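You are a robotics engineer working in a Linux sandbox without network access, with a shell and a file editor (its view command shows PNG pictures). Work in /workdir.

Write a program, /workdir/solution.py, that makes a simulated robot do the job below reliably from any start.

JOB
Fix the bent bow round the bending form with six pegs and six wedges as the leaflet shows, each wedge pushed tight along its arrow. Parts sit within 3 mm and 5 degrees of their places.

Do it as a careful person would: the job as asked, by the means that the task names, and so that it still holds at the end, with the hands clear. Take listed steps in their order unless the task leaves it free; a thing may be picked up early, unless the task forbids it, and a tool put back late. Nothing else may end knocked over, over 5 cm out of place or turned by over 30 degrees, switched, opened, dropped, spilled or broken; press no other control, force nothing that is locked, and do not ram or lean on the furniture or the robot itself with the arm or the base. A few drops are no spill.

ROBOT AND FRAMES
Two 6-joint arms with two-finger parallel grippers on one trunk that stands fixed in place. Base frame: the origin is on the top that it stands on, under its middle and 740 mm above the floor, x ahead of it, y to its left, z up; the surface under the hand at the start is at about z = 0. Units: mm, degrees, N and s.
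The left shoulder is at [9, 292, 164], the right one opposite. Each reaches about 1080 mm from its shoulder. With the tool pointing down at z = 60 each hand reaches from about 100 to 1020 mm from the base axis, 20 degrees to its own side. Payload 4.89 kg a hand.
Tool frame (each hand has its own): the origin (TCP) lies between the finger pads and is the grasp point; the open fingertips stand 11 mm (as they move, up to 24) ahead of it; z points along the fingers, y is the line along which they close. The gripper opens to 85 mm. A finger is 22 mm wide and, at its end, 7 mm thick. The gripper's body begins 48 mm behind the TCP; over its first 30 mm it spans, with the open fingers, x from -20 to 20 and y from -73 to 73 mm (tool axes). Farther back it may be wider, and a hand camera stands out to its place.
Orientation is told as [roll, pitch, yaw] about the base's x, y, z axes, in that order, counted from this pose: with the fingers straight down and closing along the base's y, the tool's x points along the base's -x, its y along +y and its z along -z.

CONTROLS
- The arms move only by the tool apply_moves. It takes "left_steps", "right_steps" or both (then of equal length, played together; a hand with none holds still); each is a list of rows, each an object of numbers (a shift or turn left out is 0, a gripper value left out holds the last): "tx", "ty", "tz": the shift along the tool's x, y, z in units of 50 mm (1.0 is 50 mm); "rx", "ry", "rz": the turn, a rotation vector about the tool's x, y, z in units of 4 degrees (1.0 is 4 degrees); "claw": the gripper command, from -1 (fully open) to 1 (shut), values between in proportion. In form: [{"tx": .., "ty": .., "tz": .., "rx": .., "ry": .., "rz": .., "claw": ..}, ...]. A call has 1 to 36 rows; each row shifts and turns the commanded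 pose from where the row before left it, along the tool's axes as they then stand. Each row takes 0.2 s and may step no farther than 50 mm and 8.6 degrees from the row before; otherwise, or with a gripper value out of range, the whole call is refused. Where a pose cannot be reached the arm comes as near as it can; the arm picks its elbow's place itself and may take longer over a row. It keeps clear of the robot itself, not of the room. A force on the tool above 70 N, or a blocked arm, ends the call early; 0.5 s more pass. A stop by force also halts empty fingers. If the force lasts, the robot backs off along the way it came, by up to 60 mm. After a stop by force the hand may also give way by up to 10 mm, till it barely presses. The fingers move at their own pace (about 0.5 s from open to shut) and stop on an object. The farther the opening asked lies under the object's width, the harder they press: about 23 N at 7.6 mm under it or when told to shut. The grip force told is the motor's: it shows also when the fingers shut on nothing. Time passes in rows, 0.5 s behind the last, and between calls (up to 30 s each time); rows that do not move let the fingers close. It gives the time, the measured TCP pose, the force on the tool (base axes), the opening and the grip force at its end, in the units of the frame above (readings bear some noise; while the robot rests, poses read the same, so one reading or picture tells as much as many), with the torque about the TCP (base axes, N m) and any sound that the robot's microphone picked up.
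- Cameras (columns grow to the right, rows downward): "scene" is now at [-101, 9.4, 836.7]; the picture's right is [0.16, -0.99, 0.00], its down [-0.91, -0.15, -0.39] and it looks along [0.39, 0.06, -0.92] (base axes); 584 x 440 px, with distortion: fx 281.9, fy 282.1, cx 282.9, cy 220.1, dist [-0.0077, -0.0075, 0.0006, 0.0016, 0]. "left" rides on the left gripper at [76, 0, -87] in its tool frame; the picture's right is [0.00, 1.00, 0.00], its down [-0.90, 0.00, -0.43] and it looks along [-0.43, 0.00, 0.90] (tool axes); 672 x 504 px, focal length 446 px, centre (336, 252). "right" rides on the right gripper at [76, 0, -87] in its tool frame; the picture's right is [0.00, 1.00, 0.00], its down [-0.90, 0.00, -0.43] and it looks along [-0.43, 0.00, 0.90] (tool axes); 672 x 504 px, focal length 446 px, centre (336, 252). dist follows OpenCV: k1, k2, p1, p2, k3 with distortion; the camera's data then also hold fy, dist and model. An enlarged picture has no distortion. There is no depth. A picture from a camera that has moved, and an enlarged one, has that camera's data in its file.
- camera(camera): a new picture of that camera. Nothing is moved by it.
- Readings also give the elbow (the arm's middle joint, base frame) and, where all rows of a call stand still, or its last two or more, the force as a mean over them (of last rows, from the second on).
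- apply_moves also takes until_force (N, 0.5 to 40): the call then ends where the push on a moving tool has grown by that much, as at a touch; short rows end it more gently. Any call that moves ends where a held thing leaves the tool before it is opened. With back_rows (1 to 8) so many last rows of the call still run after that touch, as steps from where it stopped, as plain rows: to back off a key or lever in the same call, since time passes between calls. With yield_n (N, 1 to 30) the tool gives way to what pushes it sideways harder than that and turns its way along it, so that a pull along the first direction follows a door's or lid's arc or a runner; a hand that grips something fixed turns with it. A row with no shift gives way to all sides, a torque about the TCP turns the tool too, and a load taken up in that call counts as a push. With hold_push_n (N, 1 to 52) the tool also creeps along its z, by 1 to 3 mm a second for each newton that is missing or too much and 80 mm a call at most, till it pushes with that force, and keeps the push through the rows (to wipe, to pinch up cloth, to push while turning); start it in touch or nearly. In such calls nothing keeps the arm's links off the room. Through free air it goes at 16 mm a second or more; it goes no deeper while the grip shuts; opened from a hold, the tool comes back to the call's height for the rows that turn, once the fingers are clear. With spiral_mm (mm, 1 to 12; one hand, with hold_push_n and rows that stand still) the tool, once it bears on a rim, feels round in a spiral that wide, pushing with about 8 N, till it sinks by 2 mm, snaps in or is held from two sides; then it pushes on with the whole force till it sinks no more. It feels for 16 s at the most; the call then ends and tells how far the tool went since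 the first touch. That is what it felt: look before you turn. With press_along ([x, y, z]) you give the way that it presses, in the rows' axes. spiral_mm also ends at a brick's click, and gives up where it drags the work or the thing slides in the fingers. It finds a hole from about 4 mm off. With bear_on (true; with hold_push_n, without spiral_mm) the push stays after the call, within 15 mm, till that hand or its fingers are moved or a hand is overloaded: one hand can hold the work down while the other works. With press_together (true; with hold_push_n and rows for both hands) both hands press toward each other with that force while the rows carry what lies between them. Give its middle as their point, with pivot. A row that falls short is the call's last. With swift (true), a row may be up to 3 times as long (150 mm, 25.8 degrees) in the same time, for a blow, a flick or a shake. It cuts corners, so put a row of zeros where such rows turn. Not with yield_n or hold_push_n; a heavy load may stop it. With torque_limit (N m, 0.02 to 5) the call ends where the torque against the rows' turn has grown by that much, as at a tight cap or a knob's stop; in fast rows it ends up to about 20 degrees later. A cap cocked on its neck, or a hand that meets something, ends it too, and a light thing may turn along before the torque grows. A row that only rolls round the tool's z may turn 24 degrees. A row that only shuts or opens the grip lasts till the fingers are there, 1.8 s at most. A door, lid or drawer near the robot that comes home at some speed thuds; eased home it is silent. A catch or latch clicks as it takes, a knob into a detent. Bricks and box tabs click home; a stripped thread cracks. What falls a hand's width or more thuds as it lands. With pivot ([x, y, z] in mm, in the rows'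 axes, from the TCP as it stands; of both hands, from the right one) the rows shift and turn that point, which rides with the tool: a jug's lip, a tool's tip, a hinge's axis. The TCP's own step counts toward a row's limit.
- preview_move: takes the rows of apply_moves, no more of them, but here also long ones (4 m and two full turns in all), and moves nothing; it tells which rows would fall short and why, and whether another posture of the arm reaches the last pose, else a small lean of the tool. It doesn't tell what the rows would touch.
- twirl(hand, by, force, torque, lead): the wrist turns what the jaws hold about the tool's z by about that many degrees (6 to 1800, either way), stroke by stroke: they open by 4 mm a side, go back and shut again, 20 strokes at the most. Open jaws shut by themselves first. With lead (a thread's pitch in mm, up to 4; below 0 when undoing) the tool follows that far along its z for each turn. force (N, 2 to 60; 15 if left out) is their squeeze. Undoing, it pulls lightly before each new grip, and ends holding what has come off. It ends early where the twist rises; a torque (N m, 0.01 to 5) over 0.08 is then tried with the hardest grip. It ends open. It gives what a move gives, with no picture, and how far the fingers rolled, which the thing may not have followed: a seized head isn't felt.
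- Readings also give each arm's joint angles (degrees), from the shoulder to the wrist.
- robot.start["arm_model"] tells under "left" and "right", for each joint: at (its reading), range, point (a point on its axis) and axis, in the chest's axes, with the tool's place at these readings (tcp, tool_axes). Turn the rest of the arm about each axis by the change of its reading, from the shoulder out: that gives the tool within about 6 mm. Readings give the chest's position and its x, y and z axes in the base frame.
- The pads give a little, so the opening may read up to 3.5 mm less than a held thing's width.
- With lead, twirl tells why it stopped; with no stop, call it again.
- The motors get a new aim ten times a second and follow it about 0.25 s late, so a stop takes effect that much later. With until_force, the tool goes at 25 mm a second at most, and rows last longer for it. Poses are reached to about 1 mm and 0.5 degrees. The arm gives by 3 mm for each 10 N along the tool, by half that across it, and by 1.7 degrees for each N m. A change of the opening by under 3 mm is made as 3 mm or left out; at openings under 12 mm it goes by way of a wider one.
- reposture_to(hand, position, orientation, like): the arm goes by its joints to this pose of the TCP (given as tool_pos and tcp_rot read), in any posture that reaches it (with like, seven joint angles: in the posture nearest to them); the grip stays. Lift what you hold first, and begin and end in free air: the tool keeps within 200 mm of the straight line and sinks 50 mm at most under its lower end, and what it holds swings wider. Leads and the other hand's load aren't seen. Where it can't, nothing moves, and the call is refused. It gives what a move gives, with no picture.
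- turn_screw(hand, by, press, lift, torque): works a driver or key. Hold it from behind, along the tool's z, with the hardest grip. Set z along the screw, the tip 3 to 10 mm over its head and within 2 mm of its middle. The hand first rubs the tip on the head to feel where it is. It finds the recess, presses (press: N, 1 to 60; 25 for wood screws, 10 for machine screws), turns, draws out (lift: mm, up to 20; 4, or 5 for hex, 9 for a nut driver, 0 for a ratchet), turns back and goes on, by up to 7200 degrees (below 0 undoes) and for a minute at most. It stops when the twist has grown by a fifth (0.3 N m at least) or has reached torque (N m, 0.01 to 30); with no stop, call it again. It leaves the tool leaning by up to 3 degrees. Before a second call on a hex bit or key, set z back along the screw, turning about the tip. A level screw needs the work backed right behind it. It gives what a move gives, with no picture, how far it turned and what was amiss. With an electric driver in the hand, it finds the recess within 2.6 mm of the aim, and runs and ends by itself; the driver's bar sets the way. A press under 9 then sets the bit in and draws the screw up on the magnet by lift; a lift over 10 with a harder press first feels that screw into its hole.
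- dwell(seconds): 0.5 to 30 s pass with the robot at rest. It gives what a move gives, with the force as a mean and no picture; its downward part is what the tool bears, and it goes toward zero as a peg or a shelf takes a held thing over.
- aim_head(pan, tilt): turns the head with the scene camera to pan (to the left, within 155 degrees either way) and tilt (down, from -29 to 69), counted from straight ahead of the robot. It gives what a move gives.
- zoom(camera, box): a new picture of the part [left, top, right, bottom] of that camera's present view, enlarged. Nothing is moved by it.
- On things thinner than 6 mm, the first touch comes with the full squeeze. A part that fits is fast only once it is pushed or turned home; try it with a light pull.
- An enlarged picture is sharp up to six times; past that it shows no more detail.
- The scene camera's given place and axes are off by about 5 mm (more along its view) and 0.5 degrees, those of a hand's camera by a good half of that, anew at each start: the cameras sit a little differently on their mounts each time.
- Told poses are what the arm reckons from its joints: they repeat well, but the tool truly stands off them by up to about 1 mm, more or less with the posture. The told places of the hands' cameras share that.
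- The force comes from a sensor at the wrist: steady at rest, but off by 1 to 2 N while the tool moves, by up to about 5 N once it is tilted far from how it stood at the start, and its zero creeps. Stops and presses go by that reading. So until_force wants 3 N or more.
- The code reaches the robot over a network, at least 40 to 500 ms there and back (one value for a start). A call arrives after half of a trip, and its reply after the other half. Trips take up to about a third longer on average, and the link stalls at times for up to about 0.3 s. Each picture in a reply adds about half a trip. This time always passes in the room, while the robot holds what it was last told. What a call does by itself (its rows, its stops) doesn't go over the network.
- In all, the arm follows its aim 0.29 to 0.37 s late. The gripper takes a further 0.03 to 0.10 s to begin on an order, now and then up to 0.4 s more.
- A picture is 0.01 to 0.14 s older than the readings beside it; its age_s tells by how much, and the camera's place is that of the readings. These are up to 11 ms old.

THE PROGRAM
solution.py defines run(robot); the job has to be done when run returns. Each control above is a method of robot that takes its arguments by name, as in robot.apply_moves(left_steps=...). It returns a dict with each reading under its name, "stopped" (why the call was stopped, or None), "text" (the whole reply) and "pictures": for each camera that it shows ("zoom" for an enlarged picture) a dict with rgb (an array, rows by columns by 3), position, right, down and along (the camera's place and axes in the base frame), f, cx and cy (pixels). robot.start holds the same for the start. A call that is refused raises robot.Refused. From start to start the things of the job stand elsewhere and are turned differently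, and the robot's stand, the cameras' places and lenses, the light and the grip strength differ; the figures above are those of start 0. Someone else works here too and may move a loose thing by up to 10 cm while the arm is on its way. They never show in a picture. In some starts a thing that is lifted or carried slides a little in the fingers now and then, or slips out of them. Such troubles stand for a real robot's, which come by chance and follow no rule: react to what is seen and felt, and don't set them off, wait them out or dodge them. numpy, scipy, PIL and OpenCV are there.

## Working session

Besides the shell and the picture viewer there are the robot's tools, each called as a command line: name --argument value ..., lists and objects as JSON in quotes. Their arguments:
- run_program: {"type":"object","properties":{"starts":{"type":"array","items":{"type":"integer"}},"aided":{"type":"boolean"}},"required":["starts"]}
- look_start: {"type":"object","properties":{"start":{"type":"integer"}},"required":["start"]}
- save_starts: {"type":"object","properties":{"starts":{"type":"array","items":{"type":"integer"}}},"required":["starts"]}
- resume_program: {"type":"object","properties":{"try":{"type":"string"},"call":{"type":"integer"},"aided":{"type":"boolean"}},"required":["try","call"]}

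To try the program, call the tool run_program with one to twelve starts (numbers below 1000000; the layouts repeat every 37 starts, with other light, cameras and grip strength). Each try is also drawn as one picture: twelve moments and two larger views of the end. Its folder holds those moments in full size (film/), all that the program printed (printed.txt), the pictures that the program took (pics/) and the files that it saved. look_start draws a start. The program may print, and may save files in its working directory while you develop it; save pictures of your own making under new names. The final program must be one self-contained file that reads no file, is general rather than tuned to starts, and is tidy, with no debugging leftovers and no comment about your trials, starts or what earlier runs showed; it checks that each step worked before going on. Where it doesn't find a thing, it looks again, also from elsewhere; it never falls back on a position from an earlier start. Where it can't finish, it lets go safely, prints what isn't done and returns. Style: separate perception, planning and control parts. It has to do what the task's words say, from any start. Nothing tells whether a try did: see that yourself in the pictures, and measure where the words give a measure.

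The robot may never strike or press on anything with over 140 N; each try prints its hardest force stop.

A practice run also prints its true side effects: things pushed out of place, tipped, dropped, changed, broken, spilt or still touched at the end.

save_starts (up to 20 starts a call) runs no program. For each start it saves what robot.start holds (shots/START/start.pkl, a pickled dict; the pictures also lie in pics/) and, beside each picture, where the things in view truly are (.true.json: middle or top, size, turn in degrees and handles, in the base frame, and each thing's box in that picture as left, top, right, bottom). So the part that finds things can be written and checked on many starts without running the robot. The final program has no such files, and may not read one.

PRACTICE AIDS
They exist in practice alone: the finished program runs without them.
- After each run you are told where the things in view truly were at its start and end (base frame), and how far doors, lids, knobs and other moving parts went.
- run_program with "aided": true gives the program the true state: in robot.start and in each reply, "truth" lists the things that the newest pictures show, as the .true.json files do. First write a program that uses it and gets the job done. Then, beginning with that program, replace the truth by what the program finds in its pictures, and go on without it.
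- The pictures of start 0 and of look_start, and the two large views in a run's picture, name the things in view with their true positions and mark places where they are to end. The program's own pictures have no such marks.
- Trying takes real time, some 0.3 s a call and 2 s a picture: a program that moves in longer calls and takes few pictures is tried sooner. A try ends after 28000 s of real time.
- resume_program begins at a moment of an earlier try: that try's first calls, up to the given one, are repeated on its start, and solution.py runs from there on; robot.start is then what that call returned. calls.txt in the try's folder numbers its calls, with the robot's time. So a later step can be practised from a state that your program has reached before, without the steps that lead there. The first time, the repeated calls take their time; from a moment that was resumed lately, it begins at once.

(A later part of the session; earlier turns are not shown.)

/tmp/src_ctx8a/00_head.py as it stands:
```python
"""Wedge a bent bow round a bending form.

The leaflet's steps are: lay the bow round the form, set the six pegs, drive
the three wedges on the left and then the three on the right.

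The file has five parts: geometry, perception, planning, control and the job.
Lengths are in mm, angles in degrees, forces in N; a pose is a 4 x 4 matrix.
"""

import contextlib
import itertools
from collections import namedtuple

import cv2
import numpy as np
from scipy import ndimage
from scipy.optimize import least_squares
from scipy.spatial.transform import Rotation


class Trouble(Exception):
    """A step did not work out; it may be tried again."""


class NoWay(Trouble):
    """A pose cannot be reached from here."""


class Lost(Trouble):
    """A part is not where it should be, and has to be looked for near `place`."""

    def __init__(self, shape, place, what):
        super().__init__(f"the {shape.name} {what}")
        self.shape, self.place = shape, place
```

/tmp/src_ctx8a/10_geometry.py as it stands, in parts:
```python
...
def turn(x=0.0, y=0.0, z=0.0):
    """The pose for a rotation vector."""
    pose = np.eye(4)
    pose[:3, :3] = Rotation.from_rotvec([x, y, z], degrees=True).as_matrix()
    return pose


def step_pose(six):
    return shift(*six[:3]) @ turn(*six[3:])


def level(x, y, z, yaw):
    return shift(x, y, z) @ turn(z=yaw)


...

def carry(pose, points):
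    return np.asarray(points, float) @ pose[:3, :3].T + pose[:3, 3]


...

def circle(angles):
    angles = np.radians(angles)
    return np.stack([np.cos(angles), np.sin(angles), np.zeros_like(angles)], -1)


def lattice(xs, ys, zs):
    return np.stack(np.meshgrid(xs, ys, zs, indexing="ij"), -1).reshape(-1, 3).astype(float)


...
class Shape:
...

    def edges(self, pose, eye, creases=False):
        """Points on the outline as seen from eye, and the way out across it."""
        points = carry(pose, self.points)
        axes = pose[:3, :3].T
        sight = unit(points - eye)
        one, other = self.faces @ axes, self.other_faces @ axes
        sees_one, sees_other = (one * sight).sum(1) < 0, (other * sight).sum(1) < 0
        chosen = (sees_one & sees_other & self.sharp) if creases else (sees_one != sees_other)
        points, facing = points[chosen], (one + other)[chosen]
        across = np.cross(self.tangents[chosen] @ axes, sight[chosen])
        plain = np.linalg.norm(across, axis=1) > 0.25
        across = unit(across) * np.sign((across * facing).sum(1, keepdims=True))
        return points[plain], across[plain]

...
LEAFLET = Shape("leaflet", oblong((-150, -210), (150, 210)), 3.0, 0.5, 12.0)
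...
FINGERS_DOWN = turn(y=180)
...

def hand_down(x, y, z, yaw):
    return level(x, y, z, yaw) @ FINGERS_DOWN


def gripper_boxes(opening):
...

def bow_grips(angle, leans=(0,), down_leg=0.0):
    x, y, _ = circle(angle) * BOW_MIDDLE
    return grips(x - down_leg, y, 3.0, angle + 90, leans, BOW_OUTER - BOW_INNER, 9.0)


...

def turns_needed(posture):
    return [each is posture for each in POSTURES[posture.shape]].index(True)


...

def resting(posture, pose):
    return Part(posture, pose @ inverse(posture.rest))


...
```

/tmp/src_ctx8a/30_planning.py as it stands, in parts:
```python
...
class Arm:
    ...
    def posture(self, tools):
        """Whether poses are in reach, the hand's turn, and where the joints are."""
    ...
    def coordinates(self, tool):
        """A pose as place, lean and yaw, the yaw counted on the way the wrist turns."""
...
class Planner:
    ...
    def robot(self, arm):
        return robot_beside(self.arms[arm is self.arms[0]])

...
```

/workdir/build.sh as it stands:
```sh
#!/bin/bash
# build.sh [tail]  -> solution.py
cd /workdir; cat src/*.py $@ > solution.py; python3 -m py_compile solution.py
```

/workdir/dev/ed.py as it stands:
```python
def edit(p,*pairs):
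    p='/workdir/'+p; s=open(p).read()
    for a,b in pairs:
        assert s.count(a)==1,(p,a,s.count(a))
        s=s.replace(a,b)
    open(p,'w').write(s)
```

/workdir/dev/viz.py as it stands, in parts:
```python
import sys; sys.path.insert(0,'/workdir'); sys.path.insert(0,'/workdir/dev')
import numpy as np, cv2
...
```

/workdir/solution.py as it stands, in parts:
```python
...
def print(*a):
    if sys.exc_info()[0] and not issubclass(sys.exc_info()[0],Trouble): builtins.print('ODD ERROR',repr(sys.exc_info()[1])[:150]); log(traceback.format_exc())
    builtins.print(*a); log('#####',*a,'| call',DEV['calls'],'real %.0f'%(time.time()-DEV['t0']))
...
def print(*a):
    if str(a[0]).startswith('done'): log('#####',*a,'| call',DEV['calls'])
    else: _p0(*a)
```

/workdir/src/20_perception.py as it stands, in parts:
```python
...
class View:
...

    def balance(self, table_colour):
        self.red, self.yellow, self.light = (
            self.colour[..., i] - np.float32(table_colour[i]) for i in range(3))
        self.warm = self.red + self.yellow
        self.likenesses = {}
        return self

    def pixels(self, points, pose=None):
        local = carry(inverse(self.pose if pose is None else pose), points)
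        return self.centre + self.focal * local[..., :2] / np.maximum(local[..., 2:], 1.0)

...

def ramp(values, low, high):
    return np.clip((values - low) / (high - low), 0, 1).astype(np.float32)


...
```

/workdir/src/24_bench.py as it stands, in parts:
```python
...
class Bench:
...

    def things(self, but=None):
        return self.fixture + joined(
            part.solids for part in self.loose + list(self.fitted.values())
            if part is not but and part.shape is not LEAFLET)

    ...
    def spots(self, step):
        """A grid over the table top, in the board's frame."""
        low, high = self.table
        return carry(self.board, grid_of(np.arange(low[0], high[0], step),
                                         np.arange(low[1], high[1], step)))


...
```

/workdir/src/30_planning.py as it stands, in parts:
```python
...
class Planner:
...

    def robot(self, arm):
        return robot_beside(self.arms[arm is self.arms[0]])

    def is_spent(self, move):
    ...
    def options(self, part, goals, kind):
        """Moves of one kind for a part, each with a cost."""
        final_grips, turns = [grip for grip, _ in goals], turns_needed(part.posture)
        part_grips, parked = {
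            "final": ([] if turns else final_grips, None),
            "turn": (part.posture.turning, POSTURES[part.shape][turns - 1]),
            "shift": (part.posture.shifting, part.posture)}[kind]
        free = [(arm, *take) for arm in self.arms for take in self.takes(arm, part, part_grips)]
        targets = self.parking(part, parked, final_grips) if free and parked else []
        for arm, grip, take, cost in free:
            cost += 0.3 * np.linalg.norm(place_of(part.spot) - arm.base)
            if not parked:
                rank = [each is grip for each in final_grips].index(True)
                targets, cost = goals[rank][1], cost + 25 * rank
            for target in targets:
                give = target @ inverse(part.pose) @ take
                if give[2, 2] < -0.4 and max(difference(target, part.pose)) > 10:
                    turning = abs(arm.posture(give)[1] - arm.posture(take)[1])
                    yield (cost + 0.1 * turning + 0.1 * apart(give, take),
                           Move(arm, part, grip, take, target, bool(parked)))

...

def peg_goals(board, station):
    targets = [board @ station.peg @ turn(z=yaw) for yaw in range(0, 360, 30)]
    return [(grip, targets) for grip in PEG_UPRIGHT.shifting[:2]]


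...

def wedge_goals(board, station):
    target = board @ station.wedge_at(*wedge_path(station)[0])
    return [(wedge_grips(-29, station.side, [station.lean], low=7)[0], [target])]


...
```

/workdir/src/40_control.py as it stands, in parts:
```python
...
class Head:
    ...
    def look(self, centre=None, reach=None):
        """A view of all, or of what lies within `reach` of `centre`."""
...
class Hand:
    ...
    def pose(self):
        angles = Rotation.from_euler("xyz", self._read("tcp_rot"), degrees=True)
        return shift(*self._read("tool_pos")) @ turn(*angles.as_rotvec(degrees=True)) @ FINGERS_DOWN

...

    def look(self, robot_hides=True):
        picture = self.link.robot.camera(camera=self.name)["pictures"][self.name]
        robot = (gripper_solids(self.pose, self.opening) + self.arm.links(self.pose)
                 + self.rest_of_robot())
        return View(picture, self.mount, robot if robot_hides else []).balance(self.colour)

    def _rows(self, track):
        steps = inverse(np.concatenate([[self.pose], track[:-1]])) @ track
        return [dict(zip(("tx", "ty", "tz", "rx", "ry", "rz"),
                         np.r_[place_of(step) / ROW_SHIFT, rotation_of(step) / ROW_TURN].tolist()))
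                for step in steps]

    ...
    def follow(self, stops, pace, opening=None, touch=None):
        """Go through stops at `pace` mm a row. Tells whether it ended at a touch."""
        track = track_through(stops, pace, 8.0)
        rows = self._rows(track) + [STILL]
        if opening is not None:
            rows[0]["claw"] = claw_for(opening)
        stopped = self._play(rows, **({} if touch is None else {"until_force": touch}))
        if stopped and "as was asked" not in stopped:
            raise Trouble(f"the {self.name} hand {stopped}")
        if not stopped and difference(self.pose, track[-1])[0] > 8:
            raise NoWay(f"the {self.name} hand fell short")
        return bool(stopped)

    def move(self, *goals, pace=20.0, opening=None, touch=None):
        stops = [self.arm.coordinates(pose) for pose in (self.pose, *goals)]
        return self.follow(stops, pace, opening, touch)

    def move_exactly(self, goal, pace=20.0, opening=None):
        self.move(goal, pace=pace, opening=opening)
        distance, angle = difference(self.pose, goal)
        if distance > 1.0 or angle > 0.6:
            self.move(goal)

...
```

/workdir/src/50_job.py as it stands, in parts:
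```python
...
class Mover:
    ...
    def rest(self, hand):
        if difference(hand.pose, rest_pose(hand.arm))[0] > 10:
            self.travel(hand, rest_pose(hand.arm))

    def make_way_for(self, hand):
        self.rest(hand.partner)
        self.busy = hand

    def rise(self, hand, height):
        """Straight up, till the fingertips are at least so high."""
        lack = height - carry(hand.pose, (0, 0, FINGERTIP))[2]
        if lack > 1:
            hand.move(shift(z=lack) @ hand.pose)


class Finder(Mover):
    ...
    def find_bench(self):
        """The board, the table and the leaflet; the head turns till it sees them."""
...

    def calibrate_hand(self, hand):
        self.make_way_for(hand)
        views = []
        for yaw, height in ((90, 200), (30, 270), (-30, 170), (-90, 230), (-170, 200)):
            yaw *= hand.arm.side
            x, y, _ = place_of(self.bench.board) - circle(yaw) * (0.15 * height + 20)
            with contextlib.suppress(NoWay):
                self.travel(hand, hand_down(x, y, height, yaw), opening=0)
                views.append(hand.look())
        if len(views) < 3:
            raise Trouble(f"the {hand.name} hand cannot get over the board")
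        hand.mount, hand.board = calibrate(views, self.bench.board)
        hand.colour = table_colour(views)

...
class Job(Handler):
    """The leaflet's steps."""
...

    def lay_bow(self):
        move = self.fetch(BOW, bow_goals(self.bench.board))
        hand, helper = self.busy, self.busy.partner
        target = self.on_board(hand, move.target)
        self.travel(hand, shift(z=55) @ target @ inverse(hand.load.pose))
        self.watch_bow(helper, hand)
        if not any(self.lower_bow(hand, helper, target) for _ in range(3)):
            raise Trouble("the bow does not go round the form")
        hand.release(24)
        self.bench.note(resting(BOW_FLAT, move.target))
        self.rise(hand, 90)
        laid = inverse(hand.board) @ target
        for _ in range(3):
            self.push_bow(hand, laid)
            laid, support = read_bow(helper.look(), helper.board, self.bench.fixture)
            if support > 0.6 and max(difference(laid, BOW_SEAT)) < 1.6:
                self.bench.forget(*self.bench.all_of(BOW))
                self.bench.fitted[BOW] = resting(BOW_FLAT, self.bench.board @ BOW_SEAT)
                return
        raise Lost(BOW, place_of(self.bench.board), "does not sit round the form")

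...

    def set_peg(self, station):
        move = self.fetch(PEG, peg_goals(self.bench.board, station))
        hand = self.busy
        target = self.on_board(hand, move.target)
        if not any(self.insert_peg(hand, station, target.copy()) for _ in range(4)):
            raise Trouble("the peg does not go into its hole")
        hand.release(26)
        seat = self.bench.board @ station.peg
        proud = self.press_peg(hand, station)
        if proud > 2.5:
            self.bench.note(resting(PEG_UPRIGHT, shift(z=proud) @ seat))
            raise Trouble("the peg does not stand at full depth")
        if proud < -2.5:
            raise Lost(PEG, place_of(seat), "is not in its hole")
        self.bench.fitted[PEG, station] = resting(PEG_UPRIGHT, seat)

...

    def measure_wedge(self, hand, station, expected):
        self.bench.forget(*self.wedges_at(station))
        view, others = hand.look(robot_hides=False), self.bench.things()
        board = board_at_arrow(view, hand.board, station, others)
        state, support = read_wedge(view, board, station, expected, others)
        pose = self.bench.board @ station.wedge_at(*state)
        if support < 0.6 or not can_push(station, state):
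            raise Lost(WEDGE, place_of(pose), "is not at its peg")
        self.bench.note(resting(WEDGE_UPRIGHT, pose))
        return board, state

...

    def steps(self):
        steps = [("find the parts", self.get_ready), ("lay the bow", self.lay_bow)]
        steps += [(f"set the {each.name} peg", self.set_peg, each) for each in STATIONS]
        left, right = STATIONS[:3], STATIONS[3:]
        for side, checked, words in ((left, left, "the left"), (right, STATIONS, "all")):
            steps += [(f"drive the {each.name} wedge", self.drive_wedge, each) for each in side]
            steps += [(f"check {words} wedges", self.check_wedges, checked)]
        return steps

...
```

View /workdir/runs/031_start12/film.png

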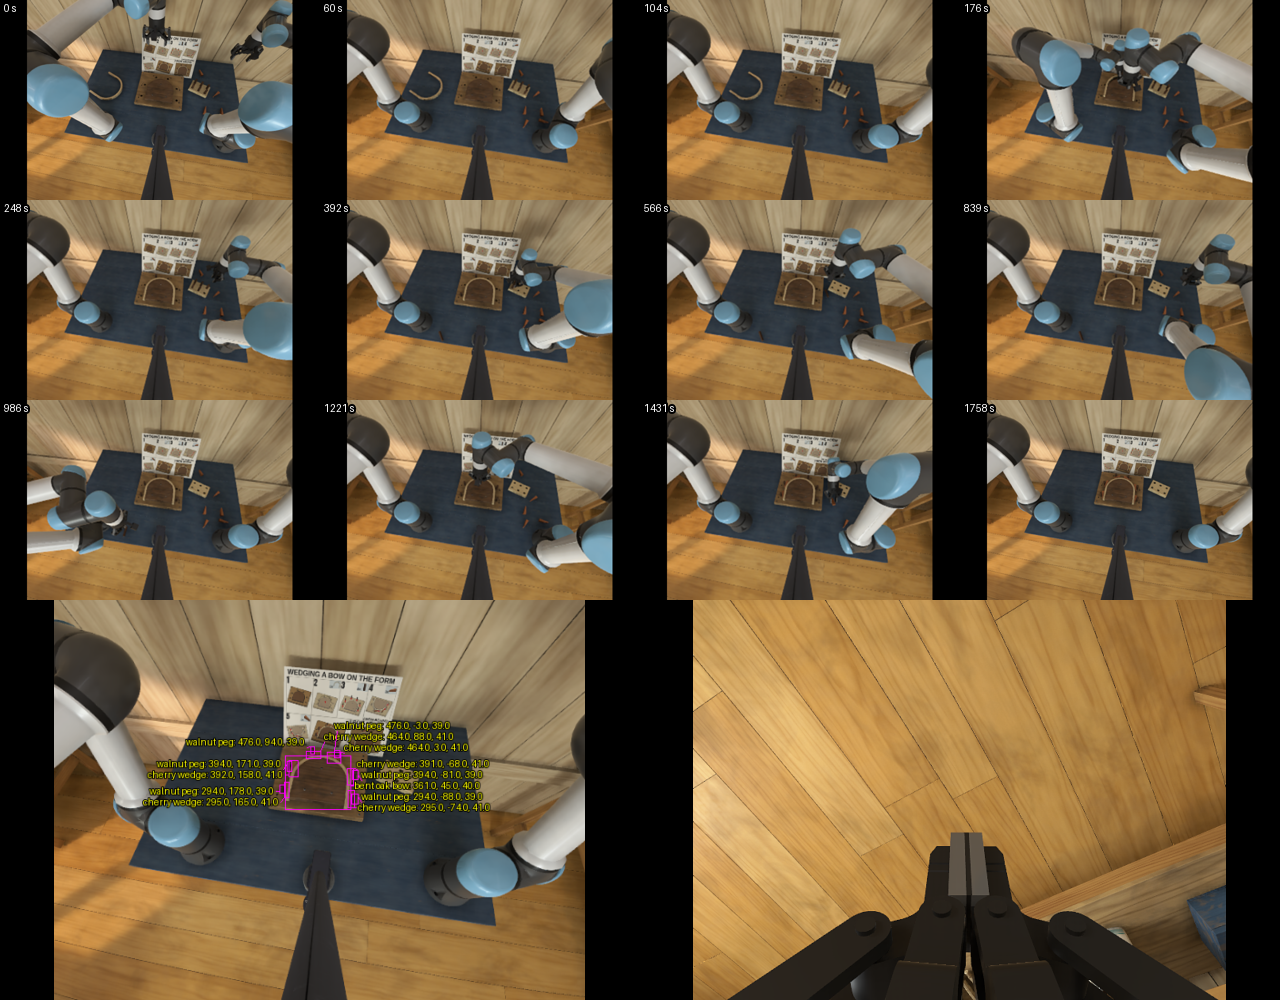

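```bash
cd /workdir; ls runs/031_start12 | grep -v '^v[0-9]\|^state' ; ls runs/031_start12/film; grep -c . runs/031_start12/log.txt; grep -n "no clear way" -B14 runs/031_start12/log.txt | cut -c1-200 | head -50
```

```text
calls.txt
film
film.png
log.txt
pics
printed.txt
solution.py
00_0s.png
01_60s.png
02_104s.png
03_176s.png
04_248s.png
05_392s.png
06_566s.png
07_839s.png
08_986s.png
09_1221s.png
10_1431s.png
11_1758s.png
1329
782-   identify peg [261. -36.  30.] None 0.0
783-   identify peg [465. -25.  30.] None 0.0
784-   identify peg [405. -17.  54.] None 0.0
785-   identify peg [466. 103.  30.] None 0.0
786-  find peg []
787-  TRUTH [([294.0, -88.0, 39.0], -69.0, 180), ([20.0, 236.0, 8.0], -91.0, 90)]
788- 441 t1014.7 l _play1<follow<travel rows 16 [-32.4, 239.8, 94.6] [-0.2, 45.3, 178.1] F [0.2, 0.8, -0.2] T [-0.09, -0.08, -0.11] w 36.0 
789-  MOVE PEG_LYING (19.4,236.9,0.0) yaw -1.6 tilt 0.0 take (6.1,237.3,26.7) yaw 178.4 tilt 45.0 target (62.6,237.1,34.0) yaw 180.0 tilt 0.0 parked True w 16
790- 442 camera confirm<fetch<set_peg {'camera': 'left'}
791-   refit peg (19.1,236.7,0.0) yaw -1.5 tilt 0.0 0.75 [([20.0, 236.0, 8.0], -91.0, 90)]
792-   identify peg [ 19. 237.   0.] ('PEG_LYING', '(19.1,236.7,0.0) yaw -1.5 tilt 0.0') 0.75
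793- 443 t1019.4 l _play1<follow<move rows 18 [5.9, 236.4, 27.5] [-0.2, 44.7, 178.2] F [0.2, 1.3, 0.2] T [-0.16, -0.05, -0.17] w 36.0 
794- 444 t1020.8 l _play1<set_opening<pick rows 2 [5.9, 236.4, 27.5] [-0.2, 44.7, 178.2] F [-0.1, 1.0, 0.0] T [-0.13, -0.11, -0.13] w 16.1 
795- 445 t1023.4 l _play1<follow<move rows 9 [-32.8, 237.5, 96.5] [-0.2, 44.7, 178.2] F [-0.2, 0.6, -0.2] T [-0.09, -0.13, -0.1] w 16.1 
796:##### set the right shoulder peg: the left hand finds no clear way | call 445 real 789
```

```bash
cd /workdir && cat > dev/x_leaf.py <<'E'

def main(robot):
    job=Job(robot)
    for hand in job.hands: job.rise(hand,315)
    for hand in job.hands: job.rest(hand)
    b=job.find_bench(); c=b.loose[0]
    px=job.head.whole.pixels(carry(c.pose,LEAFLET.points)); lo,hi=px.min(0)-3,px.max(0)+3
    r=robot.zoom(camera='scene',box=[int(lo[0]),int(lo[1]),int(hi[0]),int(hi[1])])
    cv2.imwrite('leaf.png',np.asarray(r['pictures']['zoom']['rgb'])[...,::-1])
E
./build.sh dev/tail.py dev/x_leaf.py
```

```text
(no output)
```

run_program --starts '[12]' --aided true

```text
start 12: the program ran to its end; ended at 19 s after 8 calls; force stops 0; side effects: none; picture: runs/032_start12/film.png
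truly, at the start (base frame, mm): bent oak bow middle [335.0, 451.0, 10.0], turned 155.0 degrees; walnut peg middle [426.0, -202.0, 40.0], turned -111.0 degrees; walnut peg middle [408.0, -248.0, 40.0], turned -111.0 degrees; cherry wedge middle [255.0, -300.0, 11.0], turned -9.0 degrees; walnut peg middle [390.0, -295.0, 40.0], turned -111.0 degrees; cherry wedge middle [260.0, -419.0, 11.0], turned 2.0 degrees; walnut peg middle [472.0, -220.0, 40.0], turned -111.0 degrees; cherry wedge middle [400.0, -388.0, 11.0], turned 137.0 degrees; walnut peg middle [455.0, -266.0, 40.0], turned -111.0 degrees; walnut peg middle [437.0, -313.0, 40.0], turned -111.0 degrees; cherry wedge middle [594.0, -271.0, 11.0], turned 24.0 degrees; peg block middle [431.0, -257.0, 13.0], turned -111.0 degrees; leaflet middle [622.0, 16.0, 133.0], turned -89.0 degrees
truly, at the end (base frame, mm): bent oak bow middle [335.0, 451.0, 10.0], turned 155.0 degrees; walnut peg middle [426.0, -202.0, 40.0], turned -111.0 degrees; cherry wedge middle [191.0, -427.0, 11.0], turned -101.0 degrees; walnut peg middle [408.0, -248.0, 40.0], turned -111.0 degrees; cherry wedge middle [255.0, -300.0, 11.0], turned -9.0 degrees; walnut peg middle [390.0, -295.0, 40.0], turned -111.0 degrees; cherry wedge middle [260.0, -419.0, 11.0], turned 2.0 degrees; walnut peg middle [472.0, -220.0, 40.0], turned -111.0 degrees; cherry wedge middle [400.0, -388.0, 11.0], turned 137.0 degrees; walnut peg middle [455.0, -266.0, 40.0], turned -111.0 degrees; cherry wedge middle [154.0, -301.0, 11.0], turned 154.0 degrees; walnut peg middle [437.0, -313.0, 40.0], turned -111.0 degrees; cherry wedge middle [594.0, -271.0, 11.0], turned 24.0 degrees
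```

View /workdir/runs/032_start12/leaf.png

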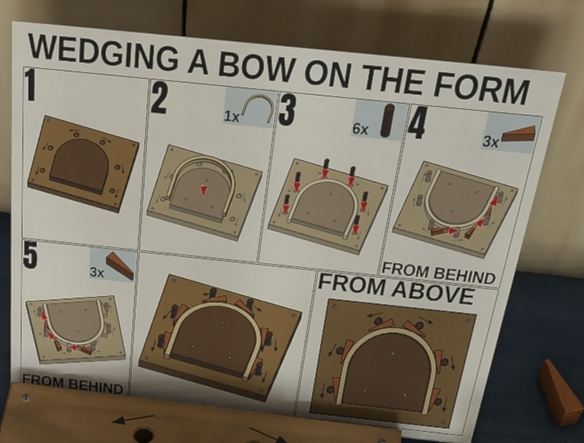

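```bash
cd /workdir && python3 - <<'E'
import sys; sys.path.insert(0,'/workdir/dev')
from ed import edit
edit('src/00_head.py',
('''The file has five parts: geometry, perception, planning, control and the job.
Lengths are in mm, angles in degrees, forces in N; a pose is a 4 x 4 matrix.
''','''The file has five parts:
  geometry    the shapes of the parts and of the hand, and the ways to hold a part
  perception  finds the board and the parts by fitting their shapes to pictures
  planning    the arms' reach, clear routes and the choice of part, arm and grip
  control     the hands and the cameras
  the job     the steps; each is checked, and taken up again if it has not worked

Lengths are in mm, angles in degrees, forces in N; a pose is a 4 x 4 matrix.
'''))
edit('src/10_geometry.py',
('''def step_pose(six):
''','''def step_pose(six):
    """The pose for three shifts and a rotation vector."""
'''),
('''def level(x, y, z, yaw):
''','''def level(x, y, z, yaw):
    """An upright pose."""
'''),
('''def carry(pose, points):
''','''def carry(pose, points):
    """Points of a pose's own frame, in the frame that the pose is given in."""
'''),
('''def circle(angles):
''','''def circle(angles):
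    """Level unit vectors."""
'''),
('''def lattice(xs, ys, zs):
''','''def lattice(xs, ys, zs):
    """All points with these coordinates."""
'''),
('''def hand_down(x, y, z, yaw):
    return level(x, y, z, yaw) @ FINGERS_DOWN
''','''def hand_down(x, y, z, yaw):
    """A tool pose with the fingers straight down and the camera on the far side of `yaw`."""
    return level(x, y, z, yaw) @ FINGERS_DOWN
'''),
('''def bow_grips(angle, leans=(0,), down_leg=0.0):
''','''def bow_grips(angle, leans=(0,), down_leg=0.0):
    """Grips across the bow, so far round from its crown."""
'''),
('''def turns_needed(posture):
''','''def turns_needed(posture):
    """How many regrasps it takes from a posture to the one that the part is used in."""
'''),
('''def resting(posture, pose):
''','''def resting(posture, pose):
    """The part that is at a pose in a posture."""
'''),
('''    def edges(self, pose, eye, creases=False):
        """Points on the outline as seen from eye, and the way out across it."""
''','''    def edges(self, pose, eye, creases=False):
        """Points on the outline (or the creases) seen from eye, and the way out across it."""
'''))
edit('src/10_geometry.py',
('''    """A tool pose with the fingers straight down and the camera on the far side of `yaw`."""
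''','''    """A tool pose with the fingers straight down; the camera looks on toward `yaw`."""
'''))
edit('src/20_perception.py',
('''    def balance(self, table_colour):
''','''    def balance(self, table_colour):
        """Count the colours from the table's, which takes out the camera's cast."""
'''),
('''def ramp(values, low, high):
''','''def ramp(values, low, high):
    """0 at `low` and beyond, 1 at `high` and beyond."""
'''))
edit('src/24_bench.py',
('''    def things(self, but=None):
''','''    def things(self, but=None):
        """The solids of the board and of all parts."""
'''),
('''        """A grid over the table top, in the board's frame."""
''','''        """A grid of points over the table top."""
'''))
edit('src/30_planning.py',
('''    def robot(self, arm):
        return''','''    def robot(self, arm):
        """The rest of the robot, while an arm is at work."""
        return'''),
('''        """Moves of one kind for a part, each with a cost."""
''','''        """Moves of one kind for a part, each with a cost.

        A "final" one brings it to its place, a "turn" parks it in a better posture,
        and a "shift" parks it as it lies, where it is easier to take.
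        """
'''),
('''def peg_goals(board, station):
''','''def peg_goals(board, station):
    """A peg is held from above and may go into its hole at any turn."""
'''),
('''def wedge_goals(board, station):
''','''def wedge_goals(board, station):
    """A wedge is held by its thick end and put down at the start of its path."""
'''))
edit('src/40_control.py',
('''    def look(self, robot_hides=True):
''','''    def look(self, robot_hides=True):
        """A view from the hand's camera."""
'''),
('''    def _rows(self, track):
''','''    def _rows(self, track):
        """The rows that lead from the present pose along a track."""
'''),
('''        """Go through stops at `pace` mm a row. Tells whether it ended at a touch."""
''','''        """Go through stops at `pace` mm a row, or till a push of `touch` N is felt.

        Tells whether it ended at such a touch; any other stop is trouble.
        """
'''),
('''    def move(self, *goals, pace=20.0, opening=None, touch=None):
''','''    def move(self, *goals, pace=20.0, opening=None, touch=None):
        """Go straight from pose to pose."""
'''),
('''    def move_exactly(self, goal, pace=20.0, opening=None):
        self.move(goal, pace=pace, opening=opening)
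''','''    def move_exactly(self, goal, pace):
        """Go to a pose, and make up for what is then still missing."""
        self.move(goal, pace=pace)
'''))
edit('src/50_job.py',
('''    def make_way_for(self, hand):
''','''    def make_way_for(self, hand):
        """Send the other hand to its rest; this one is now at work."""
'''),
('''    def calibrate_hand(self, hand):
''','''    def calibrate_hand(self, hand):
        """Look at the board from several sides, to learn where it and the camera are."""
'''),
('''    def lay_bow(self):
''','''    def lay_bow(self):
        """Put the bow down before the form, push it home and see that it sits."""
'''),
('''    def set_peg(self, station):
''','''    def set_peg(self, station):
        """Put a peg into a station's hole and feel that it stands at full depth."""
'''),
('''    def measure_wedge(self, hand, station, expected):
''','''    def measure_wedge(self, hand, station, expected):
        """The board's pose and the wedge's state, as the hand sees them from where it is."""
'''),
('''    def steps(self):
''','''    def steps(self):
        """The steps in their order, each as its name, its method and the arguments."""
'''))
E
./build.sh && awk 'length>100{print FILENAME":"FNR": "length}' solution.py; grep -n "move_exactly" solution.py; python3 - <<'E'
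import numpy as np, importlib.util
s=importlib.util.spec_from_file_location('s','/workdir/solution.py'); m=importlib.util.module_from_spec(s); s.loader.exec_module(m)
c=m.hand_down(0,0,0,0)@m.HAND_CAMERA; print(c.round(2))
E
grep -n -i "start\b\|starts\|trial\|run[s ]\|truth\|open(\|debug" solution.py | cut -c1-130 | head -40; cat -A solution.py | grep -n '\s\$$' | head; tail -c 200 solution.py
```

```text
1586:    def move_exactly(self, goal, pace):
1877:        hand.move_exactly(shift(z=26) @ give, pace=12)
2025:        hand.move_exactly(shift(z=HOLE_DEPTH + 4) @ give, pace=12)
[[ -0.     0.9    0.43 -76.  ]
 [  1.     0.     0.     0.  ]
 [ -0.     0.43  -0.9   87.  ]
 [  0.     0.     0.     1.  ]]
164:    def __init__(self, start, end, radius):
165:        self.start, self.end, self.radius = np.asarray(start), np.asarray(end), radius
168:        axis = (self.end - self.start)[..., None, :]
169:        offsets = points - self.start[..., None, :]
175:        sight, axis = unit(points - eye), self.end - self.start
176:        start, axis = (vector - (vector * sight).sum(-1, keepdims=True) * sight
177:                       for vector in (self.start - eye, axis))
178:        share = (-(start * axis).sum(-1) / ((axis * axis).sum(-1) + 1e-9)).clip(0, 1)
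179:        depth = ((self.start + share[..., None] * (self.end - self.start) - eye) * sight).sum(-1)
207:        for start, end, one, other in zip(*(np.vstack(part) for part in zip(*edges))):
208:            count = max(1, round(np.linalg.norm(end - start) / spacing))
210:                samples.append((start + share * (end - start), unit(end - start), one, other))
644:    start, change = inverse(pivot) @ pose, np.zeros(6)
655:        pose = pivot @ step_pose(change) @ start
1180:    beads = np.concatenate([rod.start + shares * (rod.end - rod.start) for rod in links[2:]])
1194:def detours(arm, start, goal):
1199:    a, b = arm.coordinates(start), arm.coordinates(goal)
1212:def clear_routes(arm, start, goal, body, obstacles):
1214:    ends = np.array([start, goal])
1217:    for stops in detours(arm, start, goal):
1413:    It starts swung out, with room for a finger between it and the bow.
1436:    """A wedge is held by its thick end and put down at the start of its path."""
1476:        self.robot, self.reading = robot, robot.start
1484:        self.whole = View(link.robot.start["pictures"]["scene"], self.mount)
1505:        start = link.robot.start
1506:        self.arm = Arm(start["arm_model"][name], np.array(start["chest position"]))
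2115:        start, *track = [board @ pose for pose in pushing_track(station, state)]
2116:        hand.move(shift(z=33) @ start)
2117:        if hand.move(start, pace=5, touch=6):
2118:            raise Lost(WEDGE, place_of(start), "leaves no room for the fingers")
(robot):
    job = Job(robot)
    steps = job.steps()
    while steps and job.attempt(*steps[0]):
        steps.pop(0)
    job.withdraw()
    for name, *_ in steps:
        print(f"NOT DONE: {name}")
```

```bash
cd /workdir && cp solution.py /tmp/solution_v8a.py; md5sum solution.py
```

```text
4f77e417948103969f6d7a29f274c5ce  solution.py
```

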